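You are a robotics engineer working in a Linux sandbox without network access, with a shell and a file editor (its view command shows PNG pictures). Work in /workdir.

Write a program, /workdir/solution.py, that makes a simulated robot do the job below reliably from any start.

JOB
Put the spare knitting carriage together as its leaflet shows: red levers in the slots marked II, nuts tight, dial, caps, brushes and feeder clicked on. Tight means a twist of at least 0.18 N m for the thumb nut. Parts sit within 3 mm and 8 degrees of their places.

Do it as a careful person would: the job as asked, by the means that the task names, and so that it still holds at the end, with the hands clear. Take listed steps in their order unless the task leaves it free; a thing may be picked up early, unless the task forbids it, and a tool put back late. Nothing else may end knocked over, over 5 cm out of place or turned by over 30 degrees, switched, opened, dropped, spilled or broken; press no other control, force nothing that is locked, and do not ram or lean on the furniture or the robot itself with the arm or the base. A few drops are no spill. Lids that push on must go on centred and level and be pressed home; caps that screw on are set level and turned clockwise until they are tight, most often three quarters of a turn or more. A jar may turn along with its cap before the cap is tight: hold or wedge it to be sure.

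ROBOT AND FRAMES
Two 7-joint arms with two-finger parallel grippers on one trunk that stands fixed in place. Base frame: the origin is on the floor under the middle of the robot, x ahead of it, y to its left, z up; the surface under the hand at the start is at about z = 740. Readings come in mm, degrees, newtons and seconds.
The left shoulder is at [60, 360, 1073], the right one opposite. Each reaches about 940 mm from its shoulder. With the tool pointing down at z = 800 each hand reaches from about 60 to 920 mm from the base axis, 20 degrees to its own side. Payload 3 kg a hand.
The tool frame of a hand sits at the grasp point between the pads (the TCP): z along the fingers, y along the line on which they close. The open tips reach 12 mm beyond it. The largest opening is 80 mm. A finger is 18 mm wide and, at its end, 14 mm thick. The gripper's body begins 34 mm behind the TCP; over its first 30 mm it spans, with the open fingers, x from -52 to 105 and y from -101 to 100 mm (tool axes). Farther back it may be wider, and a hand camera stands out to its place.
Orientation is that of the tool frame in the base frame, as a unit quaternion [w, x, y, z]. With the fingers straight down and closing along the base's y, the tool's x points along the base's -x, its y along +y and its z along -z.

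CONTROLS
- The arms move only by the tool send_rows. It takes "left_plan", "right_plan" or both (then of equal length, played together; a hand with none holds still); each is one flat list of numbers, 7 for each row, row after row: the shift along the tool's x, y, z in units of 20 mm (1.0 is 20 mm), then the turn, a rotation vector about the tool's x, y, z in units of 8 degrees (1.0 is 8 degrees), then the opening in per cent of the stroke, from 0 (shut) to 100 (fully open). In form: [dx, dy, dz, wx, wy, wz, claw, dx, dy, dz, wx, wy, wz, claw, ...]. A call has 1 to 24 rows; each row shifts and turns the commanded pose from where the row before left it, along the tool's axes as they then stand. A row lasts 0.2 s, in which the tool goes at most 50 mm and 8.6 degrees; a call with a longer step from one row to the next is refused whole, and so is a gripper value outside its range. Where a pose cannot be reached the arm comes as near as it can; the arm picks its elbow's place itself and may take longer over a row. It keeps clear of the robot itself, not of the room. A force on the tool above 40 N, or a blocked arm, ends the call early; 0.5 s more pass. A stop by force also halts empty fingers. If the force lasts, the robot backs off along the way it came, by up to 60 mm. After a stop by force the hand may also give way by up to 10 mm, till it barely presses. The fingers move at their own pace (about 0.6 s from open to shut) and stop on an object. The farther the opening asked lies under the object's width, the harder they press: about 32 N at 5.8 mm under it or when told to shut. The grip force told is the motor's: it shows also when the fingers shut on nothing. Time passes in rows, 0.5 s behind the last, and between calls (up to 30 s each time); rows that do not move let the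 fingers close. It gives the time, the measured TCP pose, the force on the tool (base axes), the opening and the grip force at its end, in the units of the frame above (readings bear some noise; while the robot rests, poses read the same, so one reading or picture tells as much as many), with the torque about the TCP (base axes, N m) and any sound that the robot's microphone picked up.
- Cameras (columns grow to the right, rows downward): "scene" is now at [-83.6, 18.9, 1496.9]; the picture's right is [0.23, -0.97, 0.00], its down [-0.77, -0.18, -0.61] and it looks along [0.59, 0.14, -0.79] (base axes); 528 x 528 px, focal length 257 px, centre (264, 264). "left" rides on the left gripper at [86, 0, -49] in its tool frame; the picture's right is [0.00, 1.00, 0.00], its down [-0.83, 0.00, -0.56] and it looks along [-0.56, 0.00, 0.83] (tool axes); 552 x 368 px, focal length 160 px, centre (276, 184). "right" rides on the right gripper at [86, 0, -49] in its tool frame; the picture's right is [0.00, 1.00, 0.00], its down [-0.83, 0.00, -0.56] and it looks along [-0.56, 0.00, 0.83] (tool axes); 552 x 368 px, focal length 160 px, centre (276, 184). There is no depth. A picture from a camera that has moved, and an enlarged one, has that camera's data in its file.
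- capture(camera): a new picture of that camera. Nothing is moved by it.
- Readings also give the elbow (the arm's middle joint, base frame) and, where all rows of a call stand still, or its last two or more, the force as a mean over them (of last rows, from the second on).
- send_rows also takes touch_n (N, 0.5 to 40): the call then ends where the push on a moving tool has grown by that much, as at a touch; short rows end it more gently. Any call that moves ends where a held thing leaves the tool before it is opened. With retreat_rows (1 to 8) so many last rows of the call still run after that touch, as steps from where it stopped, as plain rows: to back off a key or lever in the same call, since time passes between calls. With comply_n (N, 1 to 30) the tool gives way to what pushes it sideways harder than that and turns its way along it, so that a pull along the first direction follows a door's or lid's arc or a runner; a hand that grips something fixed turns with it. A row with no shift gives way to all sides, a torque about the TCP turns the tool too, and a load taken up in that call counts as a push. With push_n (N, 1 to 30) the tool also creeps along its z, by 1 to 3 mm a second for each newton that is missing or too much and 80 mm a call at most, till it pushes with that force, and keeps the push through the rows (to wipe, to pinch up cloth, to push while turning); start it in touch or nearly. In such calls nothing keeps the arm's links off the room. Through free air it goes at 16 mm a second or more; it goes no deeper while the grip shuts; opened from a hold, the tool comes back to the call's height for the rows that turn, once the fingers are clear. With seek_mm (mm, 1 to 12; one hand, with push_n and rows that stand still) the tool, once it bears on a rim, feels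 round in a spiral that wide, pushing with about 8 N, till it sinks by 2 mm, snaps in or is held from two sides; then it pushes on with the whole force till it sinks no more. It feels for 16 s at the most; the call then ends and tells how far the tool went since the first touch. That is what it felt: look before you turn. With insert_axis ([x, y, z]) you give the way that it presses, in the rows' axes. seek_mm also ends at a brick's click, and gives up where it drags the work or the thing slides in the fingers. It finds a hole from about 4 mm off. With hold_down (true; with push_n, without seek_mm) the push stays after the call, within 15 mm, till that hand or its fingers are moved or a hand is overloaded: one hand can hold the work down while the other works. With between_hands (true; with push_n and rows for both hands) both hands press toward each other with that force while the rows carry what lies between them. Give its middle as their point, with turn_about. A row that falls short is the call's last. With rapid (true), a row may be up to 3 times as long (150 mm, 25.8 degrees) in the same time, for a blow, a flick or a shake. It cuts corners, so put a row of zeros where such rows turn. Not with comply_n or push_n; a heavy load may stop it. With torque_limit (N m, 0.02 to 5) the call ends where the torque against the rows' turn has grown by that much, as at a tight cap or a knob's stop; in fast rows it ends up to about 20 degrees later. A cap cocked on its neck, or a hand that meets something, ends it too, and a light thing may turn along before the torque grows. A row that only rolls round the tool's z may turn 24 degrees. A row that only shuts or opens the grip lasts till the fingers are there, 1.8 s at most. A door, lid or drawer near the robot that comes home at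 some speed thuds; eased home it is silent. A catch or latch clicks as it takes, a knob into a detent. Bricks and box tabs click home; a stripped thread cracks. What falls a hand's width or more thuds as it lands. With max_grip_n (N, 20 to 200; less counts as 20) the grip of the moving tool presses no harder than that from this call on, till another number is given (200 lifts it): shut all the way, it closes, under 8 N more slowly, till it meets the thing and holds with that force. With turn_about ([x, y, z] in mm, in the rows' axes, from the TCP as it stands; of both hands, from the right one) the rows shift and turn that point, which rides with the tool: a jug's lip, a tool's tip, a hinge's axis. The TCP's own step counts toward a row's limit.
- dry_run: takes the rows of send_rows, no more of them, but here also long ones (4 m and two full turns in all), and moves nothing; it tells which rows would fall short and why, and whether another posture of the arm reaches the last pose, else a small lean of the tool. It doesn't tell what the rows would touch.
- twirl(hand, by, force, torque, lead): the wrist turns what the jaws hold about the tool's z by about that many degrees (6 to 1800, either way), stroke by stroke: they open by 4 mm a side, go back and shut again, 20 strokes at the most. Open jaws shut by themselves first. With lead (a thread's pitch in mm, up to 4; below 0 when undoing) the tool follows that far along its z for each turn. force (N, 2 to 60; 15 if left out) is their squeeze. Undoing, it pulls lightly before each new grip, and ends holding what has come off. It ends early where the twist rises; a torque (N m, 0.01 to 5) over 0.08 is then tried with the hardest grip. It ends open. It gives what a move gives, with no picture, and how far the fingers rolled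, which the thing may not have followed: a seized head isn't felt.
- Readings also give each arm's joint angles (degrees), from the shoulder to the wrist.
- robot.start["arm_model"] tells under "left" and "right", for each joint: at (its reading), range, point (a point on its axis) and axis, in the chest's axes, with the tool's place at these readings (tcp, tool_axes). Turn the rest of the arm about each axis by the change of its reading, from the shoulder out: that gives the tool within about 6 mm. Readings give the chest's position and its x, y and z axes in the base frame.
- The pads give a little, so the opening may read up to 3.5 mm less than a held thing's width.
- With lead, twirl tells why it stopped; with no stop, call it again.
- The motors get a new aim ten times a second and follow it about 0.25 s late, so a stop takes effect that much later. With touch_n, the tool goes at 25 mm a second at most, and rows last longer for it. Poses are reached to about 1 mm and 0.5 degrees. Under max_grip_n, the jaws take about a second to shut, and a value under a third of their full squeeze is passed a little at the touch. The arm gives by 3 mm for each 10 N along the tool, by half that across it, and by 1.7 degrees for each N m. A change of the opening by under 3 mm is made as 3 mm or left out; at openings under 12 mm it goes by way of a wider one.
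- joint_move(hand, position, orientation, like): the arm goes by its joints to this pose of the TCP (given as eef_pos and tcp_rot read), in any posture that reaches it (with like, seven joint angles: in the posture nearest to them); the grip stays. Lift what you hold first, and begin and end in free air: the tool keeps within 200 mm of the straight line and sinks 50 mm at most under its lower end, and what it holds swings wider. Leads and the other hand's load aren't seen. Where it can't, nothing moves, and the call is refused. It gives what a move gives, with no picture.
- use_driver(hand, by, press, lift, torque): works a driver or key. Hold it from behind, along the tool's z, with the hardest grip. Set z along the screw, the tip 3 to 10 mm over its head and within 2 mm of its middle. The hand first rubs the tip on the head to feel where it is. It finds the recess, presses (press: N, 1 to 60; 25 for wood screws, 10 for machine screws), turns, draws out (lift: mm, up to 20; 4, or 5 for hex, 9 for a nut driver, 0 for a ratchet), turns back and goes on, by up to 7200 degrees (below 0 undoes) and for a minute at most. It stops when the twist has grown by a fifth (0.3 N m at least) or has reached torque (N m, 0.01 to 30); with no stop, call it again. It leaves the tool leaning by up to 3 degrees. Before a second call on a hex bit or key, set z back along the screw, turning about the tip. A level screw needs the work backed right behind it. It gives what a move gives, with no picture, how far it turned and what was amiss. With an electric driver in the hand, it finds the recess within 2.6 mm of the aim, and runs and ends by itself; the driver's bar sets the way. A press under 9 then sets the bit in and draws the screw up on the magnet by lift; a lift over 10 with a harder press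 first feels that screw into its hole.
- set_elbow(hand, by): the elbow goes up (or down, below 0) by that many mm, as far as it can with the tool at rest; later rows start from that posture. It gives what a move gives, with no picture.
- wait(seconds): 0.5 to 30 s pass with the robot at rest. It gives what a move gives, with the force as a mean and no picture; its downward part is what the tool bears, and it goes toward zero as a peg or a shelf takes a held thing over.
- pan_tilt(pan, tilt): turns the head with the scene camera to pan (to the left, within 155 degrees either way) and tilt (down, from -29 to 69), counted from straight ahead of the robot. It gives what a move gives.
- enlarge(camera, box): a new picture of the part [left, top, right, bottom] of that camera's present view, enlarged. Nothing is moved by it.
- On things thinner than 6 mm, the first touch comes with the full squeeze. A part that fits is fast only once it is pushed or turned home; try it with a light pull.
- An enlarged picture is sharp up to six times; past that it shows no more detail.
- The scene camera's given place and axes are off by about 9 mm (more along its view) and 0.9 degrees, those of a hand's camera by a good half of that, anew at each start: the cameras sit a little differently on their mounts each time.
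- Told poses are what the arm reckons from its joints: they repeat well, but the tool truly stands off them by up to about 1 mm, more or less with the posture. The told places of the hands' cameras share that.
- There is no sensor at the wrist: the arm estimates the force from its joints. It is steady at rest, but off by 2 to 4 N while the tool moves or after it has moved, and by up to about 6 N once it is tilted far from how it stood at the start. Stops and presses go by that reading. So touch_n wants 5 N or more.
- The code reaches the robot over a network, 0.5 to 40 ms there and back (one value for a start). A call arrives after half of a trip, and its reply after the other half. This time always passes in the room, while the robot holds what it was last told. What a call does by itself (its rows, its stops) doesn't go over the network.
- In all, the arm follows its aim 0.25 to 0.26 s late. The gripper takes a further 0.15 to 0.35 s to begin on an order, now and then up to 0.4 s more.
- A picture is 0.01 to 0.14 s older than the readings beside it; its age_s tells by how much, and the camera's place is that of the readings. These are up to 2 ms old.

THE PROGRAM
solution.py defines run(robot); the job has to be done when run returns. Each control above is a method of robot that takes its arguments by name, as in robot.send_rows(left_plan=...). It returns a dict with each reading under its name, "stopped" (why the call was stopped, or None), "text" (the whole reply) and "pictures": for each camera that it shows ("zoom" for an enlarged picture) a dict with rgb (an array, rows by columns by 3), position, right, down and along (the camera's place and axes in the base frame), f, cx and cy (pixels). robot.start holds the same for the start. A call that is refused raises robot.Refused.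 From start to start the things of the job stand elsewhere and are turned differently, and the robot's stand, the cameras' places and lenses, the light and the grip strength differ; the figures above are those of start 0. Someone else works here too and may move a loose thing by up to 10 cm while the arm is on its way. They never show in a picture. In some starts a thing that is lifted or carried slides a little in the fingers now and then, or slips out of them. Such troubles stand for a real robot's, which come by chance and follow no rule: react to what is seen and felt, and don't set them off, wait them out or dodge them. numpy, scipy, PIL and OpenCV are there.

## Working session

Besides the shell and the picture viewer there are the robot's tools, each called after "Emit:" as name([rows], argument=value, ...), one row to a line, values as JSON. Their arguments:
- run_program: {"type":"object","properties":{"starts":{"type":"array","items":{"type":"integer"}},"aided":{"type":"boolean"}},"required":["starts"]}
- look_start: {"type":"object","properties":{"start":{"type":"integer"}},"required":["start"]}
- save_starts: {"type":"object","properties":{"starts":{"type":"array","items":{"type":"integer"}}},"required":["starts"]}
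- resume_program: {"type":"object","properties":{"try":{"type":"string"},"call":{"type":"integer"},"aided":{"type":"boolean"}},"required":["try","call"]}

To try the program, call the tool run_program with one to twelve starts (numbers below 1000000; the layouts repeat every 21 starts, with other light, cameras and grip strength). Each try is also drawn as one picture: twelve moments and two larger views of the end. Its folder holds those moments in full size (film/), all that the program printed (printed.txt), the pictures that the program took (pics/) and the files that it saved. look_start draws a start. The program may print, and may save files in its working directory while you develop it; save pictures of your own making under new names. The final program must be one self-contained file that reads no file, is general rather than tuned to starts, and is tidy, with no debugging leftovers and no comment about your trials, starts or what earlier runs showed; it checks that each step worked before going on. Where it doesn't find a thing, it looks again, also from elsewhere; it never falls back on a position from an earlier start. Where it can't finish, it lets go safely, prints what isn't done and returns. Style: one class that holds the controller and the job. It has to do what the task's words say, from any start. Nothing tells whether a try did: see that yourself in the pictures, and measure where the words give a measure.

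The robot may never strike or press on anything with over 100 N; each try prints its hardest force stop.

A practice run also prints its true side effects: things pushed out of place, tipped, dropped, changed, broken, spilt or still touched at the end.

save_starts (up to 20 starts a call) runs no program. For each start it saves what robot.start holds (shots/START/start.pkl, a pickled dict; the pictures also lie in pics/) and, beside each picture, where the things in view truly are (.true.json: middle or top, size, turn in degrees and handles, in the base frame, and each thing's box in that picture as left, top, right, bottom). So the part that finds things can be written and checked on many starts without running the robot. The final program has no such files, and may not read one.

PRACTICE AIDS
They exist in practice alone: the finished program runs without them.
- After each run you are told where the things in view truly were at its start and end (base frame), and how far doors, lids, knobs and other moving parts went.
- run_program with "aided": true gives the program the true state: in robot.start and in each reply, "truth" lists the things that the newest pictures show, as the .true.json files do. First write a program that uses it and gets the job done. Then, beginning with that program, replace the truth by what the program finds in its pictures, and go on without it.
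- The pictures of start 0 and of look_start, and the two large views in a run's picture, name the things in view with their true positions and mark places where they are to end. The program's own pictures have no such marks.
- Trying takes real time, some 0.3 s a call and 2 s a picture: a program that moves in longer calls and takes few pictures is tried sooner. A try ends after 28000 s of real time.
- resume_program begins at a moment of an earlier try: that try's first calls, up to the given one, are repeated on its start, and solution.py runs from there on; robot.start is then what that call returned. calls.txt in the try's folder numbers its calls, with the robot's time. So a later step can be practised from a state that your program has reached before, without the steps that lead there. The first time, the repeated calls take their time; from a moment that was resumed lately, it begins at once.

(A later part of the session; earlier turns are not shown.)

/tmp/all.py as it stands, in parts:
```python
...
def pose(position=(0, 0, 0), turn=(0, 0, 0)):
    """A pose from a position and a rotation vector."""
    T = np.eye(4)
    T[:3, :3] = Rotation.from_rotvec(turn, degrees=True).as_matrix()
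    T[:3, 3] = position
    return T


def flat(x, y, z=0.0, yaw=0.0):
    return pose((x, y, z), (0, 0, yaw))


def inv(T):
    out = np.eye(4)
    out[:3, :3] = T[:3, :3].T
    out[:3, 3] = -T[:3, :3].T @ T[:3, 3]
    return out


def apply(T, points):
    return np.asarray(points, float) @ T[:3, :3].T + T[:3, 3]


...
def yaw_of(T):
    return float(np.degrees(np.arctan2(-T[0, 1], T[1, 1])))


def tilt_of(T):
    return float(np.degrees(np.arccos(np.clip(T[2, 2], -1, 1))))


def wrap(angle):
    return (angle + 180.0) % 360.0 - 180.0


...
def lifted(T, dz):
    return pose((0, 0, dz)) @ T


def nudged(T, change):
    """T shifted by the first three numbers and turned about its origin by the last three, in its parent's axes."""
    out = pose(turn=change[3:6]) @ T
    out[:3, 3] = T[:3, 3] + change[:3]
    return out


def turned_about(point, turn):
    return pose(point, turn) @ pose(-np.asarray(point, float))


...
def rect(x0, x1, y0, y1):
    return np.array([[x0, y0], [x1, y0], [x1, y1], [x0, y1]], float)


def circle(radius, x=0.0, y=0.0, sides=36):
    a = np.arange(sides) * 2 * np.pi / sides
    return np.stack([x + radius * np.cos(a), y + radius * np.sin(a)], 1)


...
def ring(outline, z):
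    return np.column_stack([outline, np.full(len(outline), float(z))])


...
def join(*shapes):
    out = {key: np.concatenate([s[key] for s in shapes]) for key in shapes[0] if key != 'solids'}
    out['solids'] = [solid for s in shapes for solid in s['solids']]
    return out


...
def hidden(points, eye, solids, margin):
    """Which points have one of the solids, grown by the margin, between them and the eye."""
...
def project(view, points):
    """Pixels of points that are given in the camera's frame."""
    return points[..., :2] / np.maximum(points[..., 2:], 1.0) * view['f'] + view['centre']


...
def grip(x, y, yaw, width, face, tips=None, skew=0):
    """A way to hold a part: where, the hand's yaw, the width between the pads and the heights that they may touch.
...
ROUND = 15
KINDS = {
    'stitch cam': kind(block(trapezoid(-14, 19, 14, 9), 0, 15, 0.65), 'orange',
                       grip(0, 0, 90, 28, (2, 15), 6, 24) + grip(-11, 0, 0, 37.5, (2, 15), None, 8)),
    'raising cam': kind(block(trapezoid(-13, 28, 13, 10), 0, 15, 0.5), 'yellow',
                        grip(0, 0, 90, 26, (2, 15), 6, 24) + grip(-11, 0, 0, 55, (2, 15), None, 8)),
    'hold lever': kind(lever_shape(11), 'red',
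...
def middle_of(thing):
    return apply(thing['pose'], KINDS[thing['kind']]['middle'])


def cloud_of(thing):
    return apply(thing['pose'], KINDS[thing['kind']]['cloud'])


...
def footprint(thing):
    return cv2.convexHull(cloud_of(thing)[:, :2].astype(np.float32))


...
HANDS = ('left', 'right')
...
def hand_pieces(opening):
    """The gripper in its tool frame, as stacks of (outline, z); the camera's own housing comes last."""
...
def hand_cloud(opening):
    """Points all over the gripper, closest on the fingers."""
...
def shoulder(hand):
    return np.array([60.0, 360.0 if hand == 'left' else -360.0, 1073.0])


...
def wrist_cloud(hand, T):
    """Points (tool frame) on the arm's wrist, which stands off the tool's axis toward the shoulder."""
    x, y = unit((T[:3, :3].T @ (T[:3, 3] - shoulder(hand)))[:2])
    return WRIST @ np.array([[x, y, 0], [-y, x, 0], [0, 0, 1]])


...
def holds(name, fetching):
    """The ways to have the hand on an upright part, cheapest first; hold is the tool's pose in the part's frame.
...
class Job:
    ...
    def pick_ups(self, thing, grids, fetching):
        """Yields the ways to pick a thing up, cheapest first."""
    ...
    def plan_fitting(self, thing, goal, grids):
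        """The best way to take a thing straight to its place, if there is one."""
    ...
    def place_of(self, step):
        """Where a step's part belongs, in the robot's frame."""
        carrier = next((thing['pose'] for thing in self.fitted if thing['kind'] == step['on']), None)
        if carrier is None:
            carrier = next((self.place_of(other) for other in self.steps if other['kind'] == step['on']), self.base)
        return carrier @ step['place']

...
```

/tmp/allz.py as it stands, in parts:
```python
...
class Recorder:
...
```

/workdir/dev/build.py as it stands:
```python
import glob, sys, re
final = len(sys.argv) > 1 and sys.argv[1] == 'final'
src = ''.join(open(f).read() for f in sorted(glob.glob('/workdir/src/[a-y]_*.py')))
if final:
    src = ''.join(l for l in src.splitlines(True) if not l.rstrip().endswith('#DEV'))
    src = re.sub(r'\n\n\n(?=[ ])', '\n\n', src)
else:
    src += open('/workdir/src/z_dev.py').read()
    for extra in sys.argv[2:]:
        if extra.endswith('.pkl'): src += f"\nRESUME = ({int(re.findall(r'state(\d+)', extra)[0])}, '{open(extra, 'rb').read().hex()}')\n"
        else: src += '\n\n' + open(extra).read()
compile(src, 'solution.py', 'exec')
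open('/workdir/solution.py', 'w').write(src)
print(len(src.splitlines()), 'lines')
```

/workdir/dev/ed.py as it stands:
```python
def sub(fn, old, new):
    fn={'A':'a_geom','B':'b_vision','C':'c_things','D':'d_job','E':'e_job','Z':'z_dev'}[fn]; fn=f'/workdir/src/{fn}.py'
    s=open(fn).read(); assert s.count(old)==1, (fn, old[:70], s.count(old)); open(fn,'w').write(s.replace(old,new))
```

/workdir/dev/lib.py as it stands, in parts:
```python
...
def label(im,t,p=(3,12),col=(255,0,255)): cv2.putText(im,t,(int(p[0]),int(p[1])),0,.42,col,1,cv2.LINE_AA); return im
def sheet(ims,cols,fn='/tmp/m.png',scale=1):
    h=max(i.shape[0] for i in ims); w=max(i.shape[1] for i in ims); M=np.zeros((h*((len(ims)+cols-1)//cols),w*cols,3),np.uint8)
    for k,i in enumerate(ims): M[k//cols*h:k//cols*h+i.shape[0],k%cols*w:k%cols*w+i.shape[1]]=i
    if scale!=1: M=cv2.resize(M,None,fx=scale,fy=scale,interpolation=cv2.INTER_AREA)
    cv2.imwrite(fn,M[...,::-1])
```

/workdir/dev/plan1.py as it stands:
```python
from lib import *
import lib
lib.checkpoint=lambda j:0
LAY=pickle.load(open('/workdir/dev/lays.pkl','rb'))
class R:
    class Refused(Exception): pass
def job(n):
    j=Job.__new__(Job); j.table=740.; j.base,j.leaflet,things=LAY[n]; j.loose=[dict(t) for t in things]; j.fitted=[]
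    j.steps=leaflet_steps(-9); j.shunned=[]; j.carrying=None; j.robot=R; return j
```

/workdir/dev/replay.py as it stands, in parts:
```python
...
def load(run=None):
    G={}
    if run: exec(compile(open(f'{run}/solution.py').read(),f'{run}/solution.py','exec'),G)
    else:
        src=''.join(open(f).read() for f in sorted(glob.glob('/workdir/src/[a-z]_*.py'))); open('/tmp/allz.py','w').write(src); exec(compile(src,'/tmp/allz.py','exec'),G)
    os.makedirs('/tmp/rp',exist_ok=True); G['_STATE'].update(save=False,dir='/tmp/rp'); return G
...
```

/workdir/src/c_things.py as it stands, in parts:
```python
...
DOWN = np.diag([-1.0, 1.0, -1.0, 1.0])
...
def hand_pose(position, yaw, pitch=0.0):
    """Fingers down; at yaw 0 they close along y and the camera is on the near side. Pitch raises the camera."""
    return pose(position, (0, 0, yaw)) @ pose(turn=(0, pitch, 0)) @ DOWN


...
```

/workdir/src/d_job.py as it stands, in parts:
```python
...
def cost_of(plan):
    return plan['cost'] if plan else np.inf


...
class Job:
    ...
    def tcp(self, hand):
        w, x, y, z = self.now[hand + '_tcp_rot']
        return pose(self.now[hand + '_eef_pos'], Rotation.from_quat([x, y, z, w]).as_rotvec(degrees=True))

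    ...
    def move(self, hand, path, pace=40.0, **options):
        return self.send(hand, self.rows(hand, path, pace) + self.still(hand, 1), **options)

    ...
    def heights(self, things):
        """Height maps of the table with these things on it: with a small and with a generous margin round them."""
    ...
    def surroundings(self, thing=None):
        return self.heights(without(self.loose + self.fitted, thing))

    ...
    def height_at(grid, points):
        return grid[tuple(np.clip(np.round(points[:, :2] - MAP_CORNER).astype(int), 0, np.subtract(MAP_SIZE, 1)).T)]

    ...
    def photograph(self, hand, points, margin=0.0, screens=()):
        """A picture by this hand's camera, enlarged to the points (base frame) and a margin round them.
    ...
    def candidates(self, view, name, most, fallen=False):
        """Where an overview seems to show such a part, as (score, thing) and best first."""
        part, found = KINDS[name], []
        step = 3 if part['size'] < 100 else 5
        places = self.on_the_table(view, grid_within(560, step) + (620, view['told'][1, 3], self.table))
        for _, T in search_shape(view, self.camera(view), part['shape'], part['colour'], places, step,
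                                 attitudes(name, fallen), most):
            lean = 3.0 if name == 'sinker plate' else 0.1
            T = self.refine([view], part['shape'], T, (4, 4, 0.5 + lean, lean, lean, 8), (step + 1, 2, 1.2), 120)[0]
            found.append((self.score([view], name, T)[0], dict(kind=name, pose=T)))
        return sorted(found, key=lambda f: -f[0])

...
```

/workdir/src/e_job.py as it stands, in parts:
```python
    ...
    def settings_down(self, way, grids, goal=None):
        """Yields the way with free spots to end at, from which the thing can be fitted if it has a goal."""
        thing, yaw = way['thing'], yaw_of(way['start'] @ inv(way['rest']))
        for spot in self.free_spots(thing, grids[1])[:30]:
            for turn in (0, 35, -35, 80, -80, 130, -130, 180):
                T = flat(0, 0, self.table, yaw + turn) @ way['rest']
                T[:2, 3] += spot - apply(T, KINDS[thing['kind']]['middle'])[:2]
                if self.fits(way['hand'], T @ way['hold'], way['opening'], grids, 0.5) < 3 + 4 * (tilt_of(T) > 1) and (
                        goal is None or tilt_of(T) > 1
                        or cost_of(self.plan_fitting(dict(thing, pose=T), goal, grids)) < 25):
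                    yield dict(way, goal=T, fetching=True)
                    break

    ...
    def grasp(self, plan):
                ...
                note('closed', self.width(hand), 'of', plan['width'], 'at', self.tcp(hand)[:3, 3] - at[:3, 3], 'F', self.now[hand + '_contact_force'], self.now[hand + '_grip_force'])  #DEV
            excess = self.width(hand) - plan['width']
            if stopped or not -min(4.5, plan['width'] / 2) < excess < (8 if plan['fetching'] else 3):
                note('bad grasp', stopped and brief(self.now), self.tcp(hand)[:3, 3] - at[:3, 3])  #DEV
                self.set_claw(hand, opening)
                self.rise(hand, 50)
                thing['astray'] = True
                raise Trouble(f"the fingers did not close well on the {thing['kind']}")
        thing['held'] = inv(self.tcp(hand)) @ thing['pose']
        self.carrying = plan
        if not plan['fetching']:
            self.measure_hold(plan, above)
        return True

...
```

View /tmp/m.png

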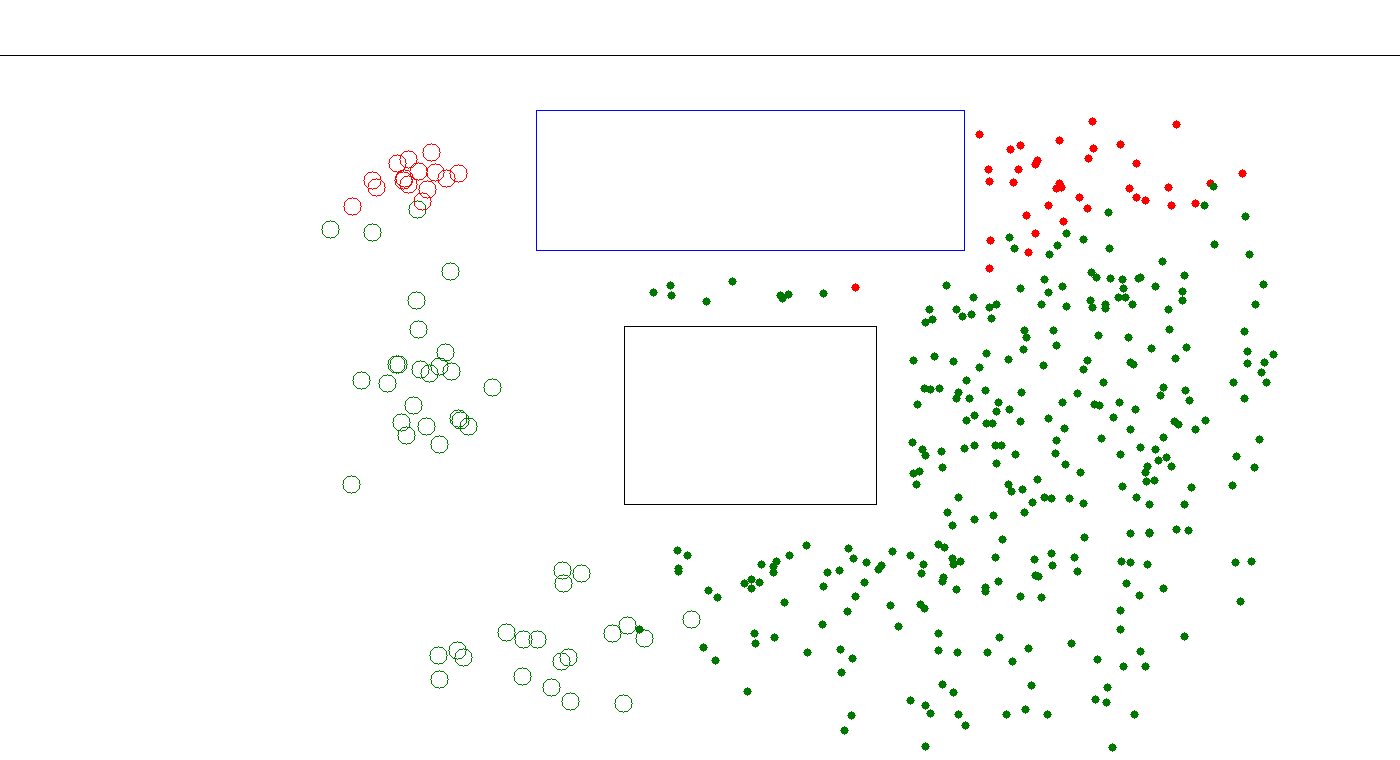

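```bash
cd /workdir/dev && cat > t_handle.py <<'EOF'
from plan1 import *
import sys
lib.note=lambda *a:0
def one(n):
    rng=np.random.default_rng(n); j=job(n); out=[]
    h=next(t for t in j.loose if t['kind']=='handle'); P0,L0=h['pose'],j.leaflet
    j.fitted=[dict(kind=s['kind'],pose=j.place_of(s)) for s in j.steps[:11]]
    j.loose=[t for t in j.loose if t['kind'] in('handle','cap','sinker plate','nut','feeder','brush')]
    for k in range(7):
        if k:
            h['pose']=nudged(P0,np.r_[rng.normal(0,8,2),0,0,0,rng.normal(0,10)]); j.leaflet=nudged(L0,np.r_[rng.normal(0,5,2),0,0,0,0])
        p=next(j.pick_ups(h,j.surroundings(h),True),None)
        out.append('--' if not p else '%d%s'%(p['cost'],str(tuple(map(int,p['angles']))).replace(' ','') if k==0 else ''))
    return f"{n} yaw {yaw_of(P0):.0f} "+' '.join(out)
from multiprocessing import Pool
for r in Pool(2).imap(one,range(20)): print(r,flush=True)
EOF
python3 t_handle.py; grep -n "handle" ../runs/024_start16/notes.txt | cut -c1-200 | head
```

```text
0 yaw 93 2(0,0,0) 3 4 1 0 3 2
1 yaw 106 6(-15,0,0) 9 9 6 7 6 5
2 yaw 46 19(-28,21,0) 19 20 21 19 20 26
3 yaw 82 14(-15,0,-24) 37 23 14 11 10 11
4 yaw 163 9(0,21,0) 7 9 9 11 8 7
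5 yaw 165 1(0,0,0) 1 1 1 1 1 1
6 yaw 25 9(0,21,0) 12 10 8 11 6 6
7 yaw 172 6(0,14,0) 7 6 7 8 6 6
8 yaw -1 6(0,14,0) 4 6 6 6 7 6
9 yaw 154 16(28,14,0) 12 16 13 17 13 15
10 yaw 9 0(0,0,0) 1 0 0 1 1 0
11 yaw 173 1(0,0,0) 0 1 1 1 1 1
12 yaw 94 5(-15,0,0) 8 8 4 8 5 5
13 yaw 3 11(0,21,0) 19 13 12 12 17 19
14 yaw 110 30(-15,-21,16) 38 24 -- 36 37 18
15 yaw 14 0(0,0,0) 0 0 0 0 0 1
16 yaw 124 32(-15,-21,24) 22 20 45 -- 23 17
17 yaw 115 9(-28,0,0) 9 9 7 9 9 9
18 yaw 111 9(-28,0,0) 11 14 9 9 9 11
19 yaw 79 27(-28,14,-24) 26 16 25 30 16 27
4: 44   60s stock 20 ring(705,-26) dial(644,-139) raising cam(406,294) stitch cam(345,-29) stitch cam(462,12) cap(500,-54) nut(637,30) cap(801,-32) slip lever(471,237) tripper(763,55) hold lever(555,-
123:337  561s TROUBLE fit a handle - the fingers cannot get at the handle
124:344  564s leads handle [[0.87 0.11 871.68 592.80 767.77] [0.34 96.74 893.84 516.61 746.45] [0.32 4.29 966.00 657.67 766.89] [0.24 97.56 995.46 544.58 742.45]]
125:347  580s leads handle [[0.89 0.26 872.01 592.93 767.45]]
126:351  589s leads handle [[0.89 0.20 871.91 592.94 767.20]]
127:351  589s LOCATED handle 0.89 tilt 0.20 yaw 124.08 [871.97 593.01 766.57]
128:351  589s TROUBLE fit a handle - the fingers cannot get at the handle
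129:358  595s leads handle [[0.73 3.13 870.27 592.80 771.39] [0.35 5.31 961.66 655.68 771.69] [0.30 101.75 977.58 550.20 760.09] [0.29 85.80 820.56 477.13 812.25]]
130:361  611s leads handle [[0.89 0.20 872.01 592.89 767.17]]
131:365  620s leads handle [[0.90 0.18 871.93 592.84 767.20]]
```

```bash
cd /workdir/dev && python3 - <<'EOF'
from ed import sub
sub('C','''                   + grip(0, 42, 0, 10.4, (10, 30), None, None), 180),
''','''                   + grip(0, 21, 90, 17.6, (31, 52), None, 24) + grip(0, 66, 90, 24, (1.5, 7), None, 16)
                   + grip(0, 42, 0, 10.4, (10, 30), None, None), 180),
''')
sub('C','''                        + 6 * (way['tips'] is None and KINDS[name]['spin'] != ROUND) * (1 + 2 * (name == 'handle')))
''','''                        + (6 + 0.2 * way['at'][1]) * (way['tips'] is None and KINDS[name]['spin'] != ROUND))
''')
sub('C','''def turning_holds(name, T):
''','''def passes(name, way):
    """Whether the open hand can come down into this hold without meeting the part itself."""
    cloud = apply(way['hold'], hand_cloud(round(way['opening'])))
    return way['spin'] != KINDS[name]['spin'] or not hidden(cloud, (0, 0, 1e4), KINDS[name]['shape']['solids'], 0).any()


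def turning_holds(name, T):
''')
EOF
cat > t_pass.py <<'EOF'
from lib import *
for name in KINDS:
    for f in (False,True):
        W=holds(name,f); t0=time.time(); W=W[::max(1,len(W)//150)]
        bad=[w for w in W if not passes(name,w)]
        print(name,f,len(holds(name,f)),len(W),len(bad),[(tuple(map(int,w['angles'])),int(w['opening']-w['width'])) for w in bad[:5]],round(time.time()-t0,1))
EOF
python3 t_pass.py
```

```text
stitch cam False 10 10 0 [] 0.0
stitch cam True 696 174 0 [] 0.8
raising cam False 10 10 0 [] 0.1
raising cam True 600 150 0 [] 0.6
hold lever False 20 20 0 [] 0.1
hold lever True 2680 158 4 [((0, 21, 0), 18), ((-28, 21, 8), 19), ((50, 21, 8), 19), ((37, -21, 24), 23)] 1.1
slip lever False 20 20 0 [] 0.1
slip lever True 2680 158 5 [((0, 21, 0), 18), ((-28, 21, 8), 19), ((50, 21, 8), 19), ((37, -21, 24), 23), ((50, 21, -24), 23)] 0.7
cover False 20 20 0 [] 0.1
cover True 200 200 64 [((0, 7, 0), 15), ((0, -7, 0), 15), ((0, 7, 0), 15), ((0, -7, 0), 15), ((15, 7, 0), 15)] 0.9
tripper False 10 10 0 [] 0.0
tripper True 856 172 0 [] 0.5
ring False 5 5 0 [] 0.0
ring True 52 52 0 [] 0.4
dial False 5 5 0 [] 0.0
dial True 84 84 0 [] 0.6
handle False 5 5 0 [] 0.0
handle True 1526 153 4 [((-15, 0, 0), 7), ((15, 0, -8), 8), ((15, 0, 0), 7), ((-15, 0, 8), 8)] 1.2
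cap False 5 5 0 [] 0.0
cap True 84 84 0 [] 0.6
sinker plate False 10 10 0 [] 0.1
sinker plate True 252 252 94 [((0, 7, 0), 15), ((0, -7, 0), 15), ((0, 7, 0), 15), ((0, -7, 0), 15), ((15, 7, 0), 15)] 4.1
nut False 1 1 0 [] 0.0
nut True 116 116 0 [] 0.8
feeder False 5 5 0 [] 0.0
feeder True 116 116 0 [] 1.0
brush False 5 5 0 [] 0.0
brush True 116 116 0 [] 0.8
```

```bash
cd /workdir/dev && python3 - <<'EOF'
from ed import sub
sub('C','''def passes(name, way):
    """Whether the open hand can come down into this hold without meeting the part itself."""
    cloud = apply(way['hold'], hand_cloud(round(way['opening'])))
    return way['spin'] != KINDS[name]['spin'] or not hidden(cloud, (0, 0, 1e4), KINDS[name]['shape']['solids'], 0).any()


''','''def passes(name, T, way):
    """Whether the open hand can come down into this hold on a part at T without meeting the part itself."""
    cloud = apply(way['hold'], hand_cloud(round(way['opening'])))
    return not hidden(cloud, 1e4 * T[2, :3], KINDS[name]['shape']['solids'], 0).any()


''')
sub('E','''            if cost < np.inf:
                waiting.append''','''            if cost < np.inf and passes(thing['kind'], T, way):
                waiting.append''')
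EOF
python3 t_handle.py
```

```text
0 yaw 93 2(0,0,0) 3 4 1 0 3 2
1 yaw 106 6(-15,0,0) 9 9 6 7 6 5
2 yaw 46 19(-28,21,0) 19 20 21 19 20 26
3 yaw 82 14(-15,0,-24) 30 23 14 11 10 11
4 yaw 163 9(0,21,0) 7 9 9 11 8 7
5 yaw 165 1(0,0,0) 1 1 1 1 1 1
6 yaw 25 9(0,21,0) 12 10 8 11 6 6
7 yaw 172 6(0,14,0) 7 6 7 8 6 6
8 yaw -1 6(0,14,0) 4 6 6 6 7 6
9 yaw 154 16(28,14,0) 12 16 13 17 13 15
10 yaw 9 0(0,0,0) 1 0 0 1 1 0
11 yaw 173 1(0,0,0) 0 1 1 1 1 1
12 yaw 94 5(-15,0,0) 8 8 4 8 5 5
13 yaw 3 11(0,21,0) 19 13 12 12 17 19
14 yaw 110 30(-15,-21,16) 38 24 -- 33 37 18
15 yaw 14 0(0,0,0) 0 0 0 0 0 1
16 yaw 124 31(0,-21,24) 22 20 37 33 23 17
17 yaw 115 9(-28,0,0) 9 9 7 9 9 9
18 yaw 111 9(-28,0,0) 11 14 9 9 9 11
19 yaw 79 22(-28,0,-8) 22 16 22 21 16 23
```

```bash
cd /workdir/dev && python3 - <<'EOF'
from ed import sub
sub('C','''    out = []
    for way in KINDS[name]['grips']:
''','''    out = []
    most_roll, roll_cost = (35, 0.4) if name == 'handle' else (21, 1.2)     # the handle's bar is round
    for way in KINDS[name]['grips']:
''')
sub('C','''(0, 15, -15, 28, -28, 37, 44, 50), (0, 7, -7, 14, -14, 21, -21),
                                       np.arange(-way['skew'], way['skew'] + 1, 8))''','''(0, 15, -15, 28, -28, 37, 44, 50), range(-most_roll, most_roll + 1, 7),
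                                       range(-way['skew'], way['skew'] + 1, 8))''')
sub('C','''0.2 * abs(skew) + 0.2 * abs(roll)''','''0.25 * abs(skew) + 0.4 * abs(roll)''')
sub('C','''                cost = ((0.3 if fetching else 0.9) * abs(pitch) + 0.4 * abs(skew)
                        + (0.4 if name == 'handle' else 1.2) * abs(roll)
''','''                cost = ((0.3 if fetching else 0.9) * abs(pitch) + 0.4 * abs(skew) + roll_cost * abs(roll)
''')
sub('C','''            if z + max(tips[:2].min(), tips[2:].min()) < way['face'][1] - 6 or not roll:
''','''            if opening < 80 and (z + max(tips[:2].min(), tips[2:].min()) < way['face'][1] - 6 or not roll):
''')
EOF
python3 t_handle.py
```

```text
0 yaw 93 2(0,0,0) 3 4 1 0 3 2
1 yaw 106 6(-15,0,0) 9 9 6 7 6 5
2 yaw 46 19(-28,21,0) 19 20 21 19 20 20
3 yaw 82 14(-15,0,-24) 26 23 14 11 10 11
4 yaw 163 9(0,21,0) 7 9 9 11 8 7
5 yaw 165 1(0,0,0) 1 1 1 1 1 1
6 yaw 25 9(0,21,0) 12 10 8 11 6 6
7 yaw 172 6(0,14,0) 7 6 7 8 6 6
8 yaw -1 6(0,14,0) 4 6 6 6 7 6
9 yaw 154 16(28,14,0) 12 16 13 16 13 15
10 yaw 9 0(0,0,0) 1 0 0 1 1 0
11 yaw 173 1(0,0,0) 0 1 1 1 1 1
12 yaw 94 5(-15,0,0) 8 8 4 8 5 5
13 yaw 3 11(0,21,0) 17 12 12 12 15 17
14 yaw 110 21(-15,-28,0) 26 22 28 21 24 18
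15 yaw 14 0(0,0,0) 0 0 0 0 0 1
16 yaw 124 20(-15,-35,0) 20 19 27 22 19 17
17 yaw 115 9(-28,0,0) 9 9 7 9 9 9
18 yaw 111 9(-28,0,0) 11 14 9 9 9 11
19 yaw 79 22(-28,0,-8) 22 16 22 21 16 23
```

```bash
cd /workdir/dev && cat > plan3.py <<'EOF'
import plan1, plan2
from plan1 import *
def shuffled(seed):
    rng=np.random.default_rng(seed); b,l,things=LAY[seed%20]
    for _ in range(300):
        small=[t for t in things if KINDS[t['kind']]['size']<100]; out=[dict(t) for t in things if KINDS[t['kind']]['size']>=100]
        if seed>=20:
          for t in out:
            if t['kind']=='handle': t['pose']=nudged(t['pose'],np.r_[0,0,0,0,0,rng.uniform(-90,90)])
        for t,k in zip(small,rng.permutation(len(small))):
            T=flat(0,0,740,rng.uniform(0,360)); T[:2,3]=middle_of(small[k])[:2]-apply(T,KINDS[t['kind']]['middle'])[:2]
            out.append(dict(kind=t['kind'],pose=T))
        j=plan1.job(seed%20); g=j.heights([])[0]
        ok=all((j.height_at(g,cloud_of(t))<cloud_of(t)[:,2].min()+3).all() for t in out if t['kind']!='sinker plate')
        if ok and not any(cv2.intersectConvexConvex(footprint(a),footprint(c))[0]>0 for a,c in itertools.combinations(out,2)): return b,l,out
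    return b,l,things
def go(seed):
    lay=shuffled(seed); LAY[1000+seed]=lay
    return plan2.sim(1000+seed)
if __name__=='__main__':
    from multiprocessing import Pool
    LAY=plan1.LAY
    for r in Pool(2).imap(go,[int(a) for a in sys.argv[1:]]):
        parts=r.split(', '); print(r[:12],len(parts),[p for p in parts if 'FAIL' in p or int((re.findall(r' [lr](\d+)',p) or [0])[0])>48],flush=True)
EOF
sed -i '1i import re' plan3.py; python3 -c "
import pickle; L=pickle.load(open('lays.pkl','rb')); print(type(L))"; timeout 560 python3 plan3.py $(seq 0 39)
```

```text
<class 'dict'>
1000 (8s) 2: 2 ['FAIL the fingers cannot get at the feeder']
1001 (5s) 0: 3 ['FAIL the fingers cannot get at the stitch cam']
1002 (7s) 0: 7 []
1003 (9s) 5: 4 []
1004 (10s) 0 6 []
1005 (9s) 0: 6 []
1006 (7s) 0: 4 ['16:F nut r56(44,-7,0)']
1007 (8s) 4: 5 []
1008 (7s) 0: 4 []
1009 (8s) 1: 3 []
1010 (4s) 2: 3 ['FAIL the fingers cannot get at the tripper']
1011 (10s) 2 7 []
1012 (7s) 2: 3 ['1012 (7s) 2:F raising cam r50(37,0,16)']
1013 (7s) 2: 7 []
1014 (6s) 2: 5 []
1015 (10s) 3 4 ['FAIL the fingers cannot get at the feeder']
1016 (8s) 2: 5 []
1017 (7s) 1: 7 []
1018 (4s) FA 1 ['1018 (4s) FAIL the fingers cannot get at the stitch cam']
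1019 (11s) 2 6 []
1020 (3s) FA 1 ['1020 (3s) FAIL the fingers cannot get at the stitch cam']
1021 (3s) FA 1 ['1021 (3s) FAIL the fingers cannot get at the stitch cam']
1022 (18s) 2 6 []
1023 (19s) 1 6 []
1024 (14s) 0 5 []
1025 (9s) 0: 7 []
1026 (9s) 1: 3 ['FAIL the fingers cannot get at the hold lever']
1027 (10s) 2 5 []
1028 (4s) FA 1 ['1028 (4s) FAIL the fingers cannot get at the raising cam']
1029 (9s) 1: 5 ['8:F tripper r53(37,0,32)']
1030 (9s) 10 2 ['FAIL the fingers cannot get at the cap']
1031 (11s) 0 7 []
1032 (10s) 0 4 []
1033 (8s) 2: 8 []
1034 (10s) 2 5 []
1035 (14s) 3 4 ['FAIL the fingers cannot get at the feeder']
1036 (11s) 0 5 []
1037 (13s) 1 6 []
1038 (10s) 0 7 []
1039 (7s) 2: 6 []
```

```bash
cd /workdir/dev && cat > t_fail.py <<'EOF'
from plan3 import *
import lib
lib.note=lambda *a:0
def go(seed):
    plan1.LAY[1000+seed]=shuffled(seed); j=job(1000+seed); out=[]
    for t in j.loose:
        p=middle_of(t); d=min(np.linalg.norm((p-shoulder(h))[:2]) for h in HANDS)
        if d>760 and not next(j.pick_ups(t,j.heights([]),True),None):
            q=apply(inv(j.leaflet),p); L=j.leaflet; j.leaflet=pose((900,0,0))@L
            free=next(j.pick_ups(t,j.heights([]),True),None); j.leaflet=L
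            out.append(f"{seed} {t['kind']} at {p[:2].round()} d {d:.0f} leaflet frame {q[:2].round()} yaw-az {wrap(yaw_of(t['pose'])-np.degrees(np.arctan2(p[1]+360,p[0]-60))):.0f} without leaflet {free and free['angles']}")
    return '\n'.join(out)
from multiprocessing import Pool
for r in Pool(2).imap(go,[0,1,10,15,18,20,21,26,28,30,35]): print(r)
EOF
python3 t_fail.py
```

```text
0 feeder at [ 900. -127.] d 872 leaflet frame [  91. -265.] yaw-az -141 without leaflet (-28, 0, 0)
1 stitch cam at [879. -38.] d 880 leaflet frame [  80. -254.] yaw-az -98 without leaflet (37, 0, 0)
10 tripper at [ 912. -181.] d 871 leaflet frame [ 123. -255.] yaw-az 98 without leaflet (-28, 0, 0)
15 feeder at [ 892. -112.] d 868 leaflet frame [  82. -254.] yaw-az -19 without leaflet (-28, 0, 0)
18 stitch cam at [ 870. -116.] d 846 leaflet frame [  72. -270.] yaw-az -112 without leaflet (-28, 0, 0)
20 stitch cam at [ 900. -127.] d 872 leaflet frame [  91. -265.] yaw-az -85 without leaflet (-28, 0, 0)
21 stitch cam at [879. -38.] d 880 leaflet frame [  80. -254.] yaw-az -24 without leaflet (37, 0, 0)
26 hold lever at [887. -40.] d 887 leaflet frame [  88. -284.] yaw-az -46 without leaflet None

30 cap at [ 912. -181.] d 871 leaflet frame [ 123. -255.] yaw-az -47 without leaflet (-28, 0, 0)
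35 feeder at [ 892. -112.] d 868 leaflet frame [  82. -254.] yaw-az -19 without leaflet (-28, 0, 0)
```

```bash
cd /workdir/dev && grep -n "'hold'\]\|'opening'\]\|opening" ../src/e_job.py | cut -c1-170; sed -n '/^@functools.cache\ndef holds/,$p' ../src/c_things.py | head -5; awk '/^def holds/,0' ../src/c_things.py
```

```text
4:    def best_turn(self, hand, T, way, opening, grids):
7:        return min(((self.fits(hand, T @ way['hold'], opening, grids), T) for T in turned), key=lambda pair: pair[0])
17:            cost, T = self.best_turn(hand, thing['pose'], way, way['opening'], grids)
55:                if self.fits(way['hand'], T @ way['hold'], way['opening'], grids, 0.5) < 3 + 4 * (tilt_of(T) > 1) and (
82:                        alone['hand'], T @ alone['hold'], alone['opening'], self.heights([other])) == np.inf:
126:        thing, hand, opening = plan['thing'], plan['hand'], plan['opening']
129:        self.claw[hand] = opening
130:        with self.trying(hand, thing['pose'] @ plan['hold']):
131:            self.travel(hand, lifted(thing['pose'] @ plan['hold'], 55))
137:            at, grids = thing['pose'] @ plan['hold'], self.surroundings(thing)
138:            at = lifted(at, np.clip(0.8 - self.headroom(grids[0], at, hand_cloud(round(opening))), 0, 2))
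139:            if self.fits(hand, at, opening, grids, 0.3) == np.inf:
150:                self.set_claw(hand, opening)
166:        expected = pose((0, -(expected @ plan['hold'])[1, 3], 0)) @ expected
178:        note('held', shares, 'vs plan', (thing['held'] @ plan['hold'])[:3, 3], turn_of(thing['held'] @ plan['hold']))  #DEV
213:    def let_go(self, opening):
217:        self.set_claw(hand, max(opening, self.width(hand) + 6))
238:                    self.let_go(plan['opening'])
303:        with self.trying(hand, plan['goal'] @ plan['hold']):
344:    def turn_nut(self, hand, span, turns, opening):
345:        """Turns a nut stroke by stroke with the fingers at this opening; clockwise, if the turns are positive."""
348:        forth, back = (opening, NUT_CLEAR) if turns > 0 else (NUT_CLEAR, opening)
384:            hand, at = plan['hand'], plan['start'] @ plan['hold']
386:            self.claw[hand] = plan['opening']
391:                self.set_claw(hand, plan['opening'])
396:        def readings(count, opening):
398:                self.send(hand, rolls(span / 24, opening)[1:])
def holds(name, fetching):
    """The ways to have the hand on an upright part, cheapest first; hold is the tool's pose in the part's frame.

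    A part that is only fetched may be held low, with the hand leaning far and not square to its faces.
    """
    out = []
    most_roll, roll_cost = (35, 0.4) if name == 'handle' else (21, 1.2)     # the handle's bar is round
    for way in KINDS[name]['grips']:
        if way['skew'] is None:
            continue
        if fetching:
            angles = itertools.product((0, 15, -15, 28, -28, 37, 44, 50), range(-most_roll, most_roll + 1, 7),
                                       range(-way['skew'], way['skew'] + 1, 8))
        else:
            pitches = () if way['tips'] is None else (0,) if name == 'nut' else (0, 8, -8, 16, -16)
            angles = [(pitch, 0, 0) for pitch in pitches]
        for pitch, roll, skew in angles:
            T = flat(0, 0, 0, way['yaw'] + skew) @ pose(turn=(roll, 0, 0)) @ hand_pose((0, 0, 0), 0, pitch)
            opening = way['width'] + 14 + 0.25 * abs(skew) + 0.4 * abs(roll)
            tips = apply(T, ring(rect(-9, 9, -way['width'] / 2, way['width'] / 2), 12))[:, 2]
            outer = apply(T, ring(rect(-9, 9, -opening / 2 - 15, opening / 2 + 15), 12))[:, 2]
            z = max((way['face'][0] if fetching else way['tips']) - tips.min(), 1.5 - outer.min())
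            if opening < 80 and (z + max(tips[:2].min(), tips[2:].min()) < way['face'][1] - 6 or not roll):
                pad = apply(T, (0, 0, 3 if abs(pitch) < 20 else 6))
                cost = ((0.3 if fetching else 0.9) * abs(pitch) + 0.4 * abs(skew) + roll_cost * abs(roll)
                        + (6 + 0.2 * way['at'][1]) * (way['tips'] is None and KINDS[name]['spin'] != ROUND))
                hold = pose((*(way['at'] - pad[:2]), z)) @ T
                out.append(dict(hold=hold, width=way['width'], opening=opening, cost=cost, rest=np.eye(4),
                                spin=KINDS[name]['spin']))
                out[-1]['angles'] = pitch, roll, skew  #DEV
                if fetching and not roll and abs(pitch) < 20 and abs(skew) < 10:
                    high = max(0, way['face'][1] - way['face'][0] - 5)
                    out += [dict(out[-1], hold=lifted(hold, up) @ pose((aside, 0, 0)), opening=opening - 7,
                                 cost=cost + 10 + abs(aside)) for up in (0, high) for aside in (0, 5, -5)]
    return sorted(out, key=lambda way: way['cost'])


def passes(name, T, way):
    """Whether the open hand can come down into this hold on a part at T without meeting the part itself."""
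    cloud = apply(way['hold'], hand_cloud(round(way['opening'])))
    return not hidden(cloud, 1e4 * T[2, :3], KINDS[name]['shape']['solids'], 0).any()


def turning_holds(name, T):
    """Ways to hold a part that has fallen over at T, so as to set it down nearer upright: at rest over the origin."""
    part, out = KINDS[name], []
    for way, spin, (take, put) in itertools.product(part['grips'], range(0, 360, part['spin']), TURNINGS):
        frame = flat(0, 0, 0, spin) @ flat(*way['at'], 0, way['yaw'])
        up = (T @ frame)[2, :3]
        lean = np.degrees(np.arctan2(-up[0], up[2]))
        if abs(up[1]) > (0.135 if part['spin'] == ROUND else 0.3) or (abs(lean) < 150 and lean * (put - take) > 0):
            continue
        left = 0 if abs(put - take) > abs(lean) else wrap(lean + put - take)
        if part['spin'] == ROUND and way is not part['grips'][0] or abs(lean) > 150 and abs(up[1]) > 0.1:
            continue
        rest = pose(turn=(0, left, 0)) @ inv(frame)
        rest[2, 3] -= apply(rest, part['cloud'])[:, 2].min()
        lying = lifted(T, -apply(T, part['cloud'])[:, 2].min())
        hand, opening = hand_pose((0, 0, 0), 0, take - lean), way['width'] + 14
        places = lattice(np.arange(-15, 15.1), [0], np.arange(way['face'][0] - 10, way['face'][1] + 15))
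        tips = apply(hand, ring(rect(-9, 9, -opening / 2 - 15, opening / 2 + 15), 12)) + places[:, None]
        clear = np.minimum(*(apply(P @ frame, tips)[..., 2].min(1) for P in (lying, rest))) > 1.3
        x, _, z = np.moveaxis((lattice([0], [0], np.arange(*way['face'])) - places[:, None]) @ hand[:3, :3], -1, 0)
        depth = np.clip(np.minimum(9 - abs(x), 9 - abs(z - 3)), 0, 4).sum(1) * clear
        if depth.max() > 8:
            out.append(dict(hold=frame @ pose(places[depth.argmax()]) @ hand, width=way['width'], opening=opening,
                            rest=rest, spin=360,
                            cost=20 + 0.5 * abs(left - 90 * np.sign(left) * (abs(lean) > 150)) + 60 / depth.max()))
            out[-1]['angles'] = take, put, left, depth.max()  #DEV
    return out
```

```bash
cd /workdir/dev && python3 - <<'EOF'
from ed import sub
s=open('/workdir/src/c_things.py').read()
a=s.index('@functools.cache\ndef holds'); b=s.index('def passes(')
new='''def hold_at(name, way, pitch, roll, skew, fetching):
    """A grip with the hand at these angles, or None if the pads would miss the part.

    Hold is the tool's pose in the part's frame, and drift is how the closing fingers move the part.
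    """
    T = flat(0, 0, 0, way['yaw'] + skew) @ pose(turn=(roll, 0, 0)) @ hand_pose((0, 0, 0), 0, pitch)
    opening = way['width'] + 14 + 0.25 * abs(skew) + 0.4 * abs(roll)
    tips = apply(T, ring(rect(-9, 9, -way['width'] / 2, way['width'] / 2), 12))[:, 2]
    outer = apply(T, ring(rect(-9, 9, -opening / 2 - 15, opening / 2 + 15), 12))[:, 2]
    z = max((way['face'][0] if fetching else way['tips']) - tips.min(), 1.5 - outer.min())
    if opening > 80 or roll and z + max(tips[:2].min(), tips[2:].min()) > way['face'][1] - 6:
        return None
    pad, spin = apply(T, (0, 0, 3 if abs(pitch) < 20 else 6)), KINDS[name]['spin']
    cost = ((0.3 if fetching else 0.9) * abs(pitch) + (0.4 if name == 'handle' else 1.2) * abs(roll) + 0.4 * abs(skew)
            + (6 + 0.2 * way['at'][1]) * (way['tips'] is None and spin != ROUND))
    return dict(hold=pose((*(way['at'] - pad[:2]), z)) @ T, drift=turned_about((*way['at'], 0), (0, 0, skew)),
                angles=(pitch, roll, skew),  #DEV
                width=way['width'], opening=opening, cost=cost, rest=np.eye(4), spin=spin)


def tight_holds(plain, high):
    """Variants of a hold for tight places: narrow, higher up, or beside the part so that a finger draws it in."""
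    hold, opening, cost = plain['hold'], plain['opening'], plain['cost']
    for up in (0, high):
        for ahead in (0, 5, -5) if tilt_of(hold @ DOWN) < 20 else (0,):
            yield dict(plain, hold=lifted(hold, up) @ pose((ahead, 0, 0)), opening=opening - 7,
                       angles=plain['angles'] + (up, ahead),  #DEV
                       cost=cost + 10 + abs(ahead))
    for aside, up in itertools.product((12, -12, 24, -24), (0, high / 2)):
        if opening + 2 * abs(aside) - 4 <= 80:
            yield dict(plain, hold=lifted(hold, up) @ pose((0, aside, 0)), opening=opening + 2 * abs(aside) - 4,
                       angles=plain['angles'] + (up, 0, aside),  #DEV
                       drift=pose(aside * hold[:3, 1]) @ plain['drift'], cost=cost + 10 + 0.6 * abs(aside) + up)


@functools.cache
def holds(name, fetching):
    """The ways to have the hand on an upright part, cheapest first.

    A part that is only fetched may be held low, with the hand leaning far and not square to its faces.
    """
    out, most_roll = [], 35 if name == 'handle' else 21
    for way in KINDS[name]['grips']:
        angles = []
        if fetching and way['skew'] is not None:
            angles = itertools.product((0, 15, -15, 28, -28, 37, 44, 50), range(-most_roll, most_roll + 1, 7),
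                                       range(-way['skew'], way['skew'] + 1, 8))
        elif way['tips'] is not None:
            angles = [(pitch, 0, 0) for pitch in ((0,) if name == 'nut' else (0, 8, -8, 16, -16))]
        for pitch, roll, skew in angles:
            plain = hold_at(name, way, pitch, roll, skew, fetching)
            if plain:
                out.append(plain)
                if fetching and not roll and KINDS[name]['size'] < 100:
                    out += tight_holds(plain, max(0, way['face'][1] - way['face'][0] - 5 - abs(pitch) / 10))
    return sorted(out, key=lambda way: way['cost'])


'''
open('/workdir/src/c_things.py','w').write(s[:a]+new+s[b:])
sub('C','''                            rest=rest, spin=360,
''','''                            rest=rest, drift=np.eye(4), spin=360,
''')
sub('E','''                        or cost_of(self.plan_fitting(dict(thing, pose=T), goal, grids)) < 25):''','''                        or cost_of(self.plan_fitting(dict(thing, pose=T @ way['drift']), goal, grids)) < 25):''')
sub('E','''        thing['held'] = inv(self.tcp(hand)) @ thing['pose']
        self.carrying = plan
''','''        thing['held'] = inv(self.tcp(hand)) @ thing['pose'] @ plan['drift']
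        plan.update(start=plan['start'] @ plan['drift'], goal=plan['goal'] @ plan['drift'])
        self.carrying = plan
''')
EOF
python3 t_fail.py
```

```text
0 feeder at [ 900. -127.] d 872 leaflet frame [  91. -265.] yaw-az -141 without leaflet (-28, 0, 0)
1 stitch cam at [879. -38.] d 880 leaflet frame [  80. -254.] yaw-az -98 without leaflet (37, 0, 0)
10 tripper at [ 912. -181.] d 871 leaflet frame [ 123. -255.] yaw-az 98 without leaflet (-28, 0, 0)
15 feeder at [ 892. -112.] d 868 leaflet frame [  82. -254.] yaw-az -19 without leaflet (-28, 0, 0)
18 stitch cam at [ 870. -116.] d 846 leaflet frame [  72. -270.] yaw-az -112 without leaflet (-28, 0, 0)
20 stitch cam at [ 900. -127.] d 872 leaflet frame [  91. -265.] yaw-az -85 without leaflet (-28, 0, 0)
21 stitch cam at [879. -38.] d 880 leaflet frame [  80. -254.] yaw-az -24 without leaflet (37, 0, 0)
26 hold lever at [887. -40.] d 887 leaflet frame [  88. -284.] yaw-az -46 without leaflet (50, 0, 32, 9.0, 0)

30 cap at [ 912. -181.] d 871 leaflet frame [ 123. -255.] yaw-az -47 without leaflet (-28, 0, 0)
35 feeder at [ 892. -112.] d 868 leaflet frame [  82. -254.] yaw-az -19 without leaflet (-28, 0, 0)
```

```bash
cd /workdir && grep -n "circle(95\|circle(" dev/src_v1/*.py | grep -n "95\|45" ; ls dev; ls runs/024_start6/film runs/024_start6/*.png 2>/dev/null; ls runs | head -30
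```

```text
9:dev/src_v1/c_things.py:184:                     [(circle(95, sides=12), -200), (circle(95, sides=12), -118)],
base.py
build.py
cal0.py
cal1.py
cal2.py
cal3.py
cal4.py
cal5.py
cal6.py
calls.py
col1.py
dump_hold.py
e1.py
e2.py
e3.py
e4.py
e5.py
e6.py
ed.py
far.py
fitdev.py
geo.py
lays.pkl
lays.py
lib.py
mont.py
mosaic.py
old_geom.py
path.py
plan1.py
plan2.py
plan3.py
replay.py
settle.py
settle2.py
src_v1
src_v2
stats.py
sv1.py
sv2.py
t_cal.py
t_cal2.py
t_fail.py
t_handle.py
t_hold.py
t_lay.py
t_pass.py
x_nut.py
x_side.py
runs/024_start6/film.png

runs/024_start6/film:
00_0s.png
01_47s.png
02_118s.png
03_167s.png
04_235s.png
05_329s.png
06_514s.png
07_714s.png
08_938s.png
09_1099s.png
10_1286s.png
11_1490s.png
002_start1
003_start0
004_start0
005_start0
006_start0
007_start0
008_start0
008_start1
008_start16
009_start10
009_start2
009_start3
009_start4
009_start5
009_start6
009_start7
009_start8
009_start9
010_start11
010_start12
010_start13
010_start14
010_start15
010_start17
010_start18
010_start19
011_start0
012_start0
013_start0
014_start0
```

View /workdir/start0/pics/000_scene.png

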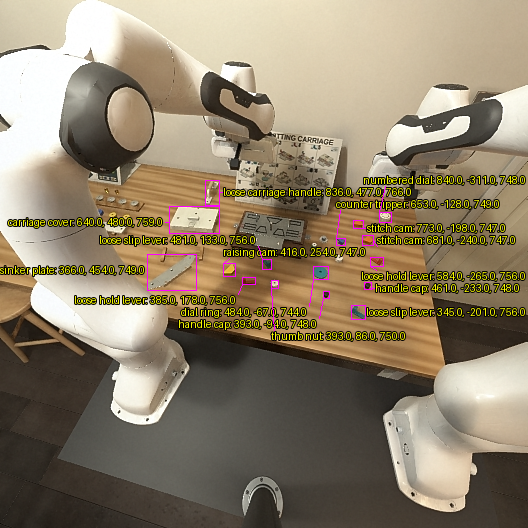

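```bash
cd /workdir && cat > dev/x_wrist.py <<'EOF'
def run(robot):
    job = Job(Recorder(robot))
    # right camera looks level along +y at the left hand
    eye = job.told_mount['right']
    R = hand_pose((620, -170, 1000), 90, -56)
    job.move('right', [hand_pose((620, -200, 1020), 45, -30), R], 30)
    for k, yaw in enumerate((0, -45, -90, -135, -180, 45, 90)):
        path = [hand_pose((620, 130, 950), y) for y in np.linspace(yaw_of(job.aim['left'] @ DOWN) if k != 5 else -180, yaw, 8)] if k != 5 else [hand_pose((620, 130, 950), y) for y in range(-170, 46, 5)]
        job.move('left', path, 30)
        L = job.tcp('left')
        view = job.photograph('right', apply(L, [(0, 0, 20), (0, 0, -290)]), 110)
        im = np.clip(view['rgb'], 0, 255).astype(np.uint8)[..., ::-1].copy()
        cv2.imwrite(f'raw{k}.png', im)
        pickle.dump((dict(view, rgb=None), L), open(f'v{k}.pkl', 'wb'))
EOF
python3 dev/build.py dev dev/x_wrist.py
```

```text
2042 lines
```

Emit:
run_program(starts=[0])

```text
start 0: the program ran to its end; ended at 29 s after 16 calls; force stops 0; side effects: none; picture: runs/025_start0/film.png
truly, at the start (base frame, mm): raising cam middle [416.0, 254.0, 747.0], turned -22.0 degrees; stitch cam middle [773.0, -198.0, 747.0], turned -87.0 degrees; stitch cam middle [681.0, -240.0, 747.0], turned 146.0 degrees; loose hold lever middle [385.0, 178.0, 756.0], turned 108.0 degrees; loose slip lever middle [481.0, 133.0, 756.0], turned -137.0 degrees; loose hold lever middle [584.0, -265.0, 756.0], turned -127.0 degrees; loose slip lever middle [345.0, -201.0, 756.0], turned 67.0 degrees; carriage cover middle [640.0, 480.0, 759.0], turned 96.0 degrees; dial ring middle [484.0, -67.0, 744.0], turned -177.0 degrees; loose carriage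 handle middle [836.0, 477.0, 766.0], turned 4.0 degrees; counter tripper middle [653.0, -128.0, 749.0], turned -28.0 degrees; sinker plate middle [366.0, 454.0, 749.0], turned 149.0 degrees; numbered dial middle [840.0, -311.0, 748.0], turned 138.0 degrees; handle cap middle [393.0, -94.0, 748.0], turned 140.0 degrees; handle cap middle [461.0, -233.0, 748.0], turned -3.0 degrees; thumb nut middle [393.0, 86.0, 750.0], turned 41.0 degrees
truly, at the end (base frame, mm): raising cam middle [416.0, 254.0, 747.0], turned -22.0 degrees; stitch cam middle [773.0, -198.0, 747.0], turned -87.0 degrees; stitch cam middle [681.0, -240.0, 747.0], turned 146.0 degrees; loose hold lever middle [385.0, 178.0, 756.0], turned 108.0 degrees; loose slip lever middle [481.0, 133.0, 756.0], turned -137.0 degrees; loose hold lever middle [584.0, -265.0, 756.0], turned -127.0 degrees; loose slip lever middle [345.0, -201.0, 756.0], turned 67.0 degrees; carriage cover middle [640.0, 480.0, 759.0], turned 96.0 degrees; dial ring middle [484.0, -67.0, 744.0], turned -177.0 degrees; loose carriage handle middle [836.0, 477.0, 766.0], turned 4.0 degrees; counter tripper middle [653.0, -128.0, 749.0], turned -28.0 degrees; sinker plate middle [366.0, 454.0, 749.0], turned 149.0 degrees; numbered dial middle [840.0, -311.0, 748.0], turned 138.0 degrees; handle cap middle [393.0, -94.0, 748.0], turned 140.0 degrees; handle cap middle [461.0, -233.0, 748.0], turned -3.0 degrees; thumb nut middle [393.0, 86.0, 750.0], turned 41.0 degrees
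```

```bash
cd /workdir/dev && cat > t_wrist.py <<'EOF'
from lib import *
ims=[]
for k in range(6):
    view,L=pickle.load(open(f'../runs/025_start0/v{k}.pkl','rb')); im=cv2.imread(f'../runs/025_start0/raw{k}.png')[...,::-1].copy()
    C=inv(view['told'])@L
    for (top,z0),(bot,z1) in hand_pieces(80)[6:]:
        for o,z in ((top,z0),(bot,z1)):
            cv2.polylines(im,[project(view,apply(C,ring(o,z))).astype(np.int32)],True,(0,255,0),1)
    for u,v in project(view,apply(C,wrist_cloud('left',L))): cv2.circle(im,(int(u),int(v)),1,(255,0,0),-1)
    for ax,col in (((70,0,0),(255,0,0)),((0,70,0),(0,0,255))):
        p=project(view,apply(C,[(0,0,0),ax])).astype(int); cv2.line(im,tuple(p[0]),tuple(p[1]),col,2)
    ims.append(label(im,f'yaw {yaw_of(L@DOWN):.0f}'))
sheet(ims,3)
EOF
python3 t_wrist.py
```

```text
(no output)
```

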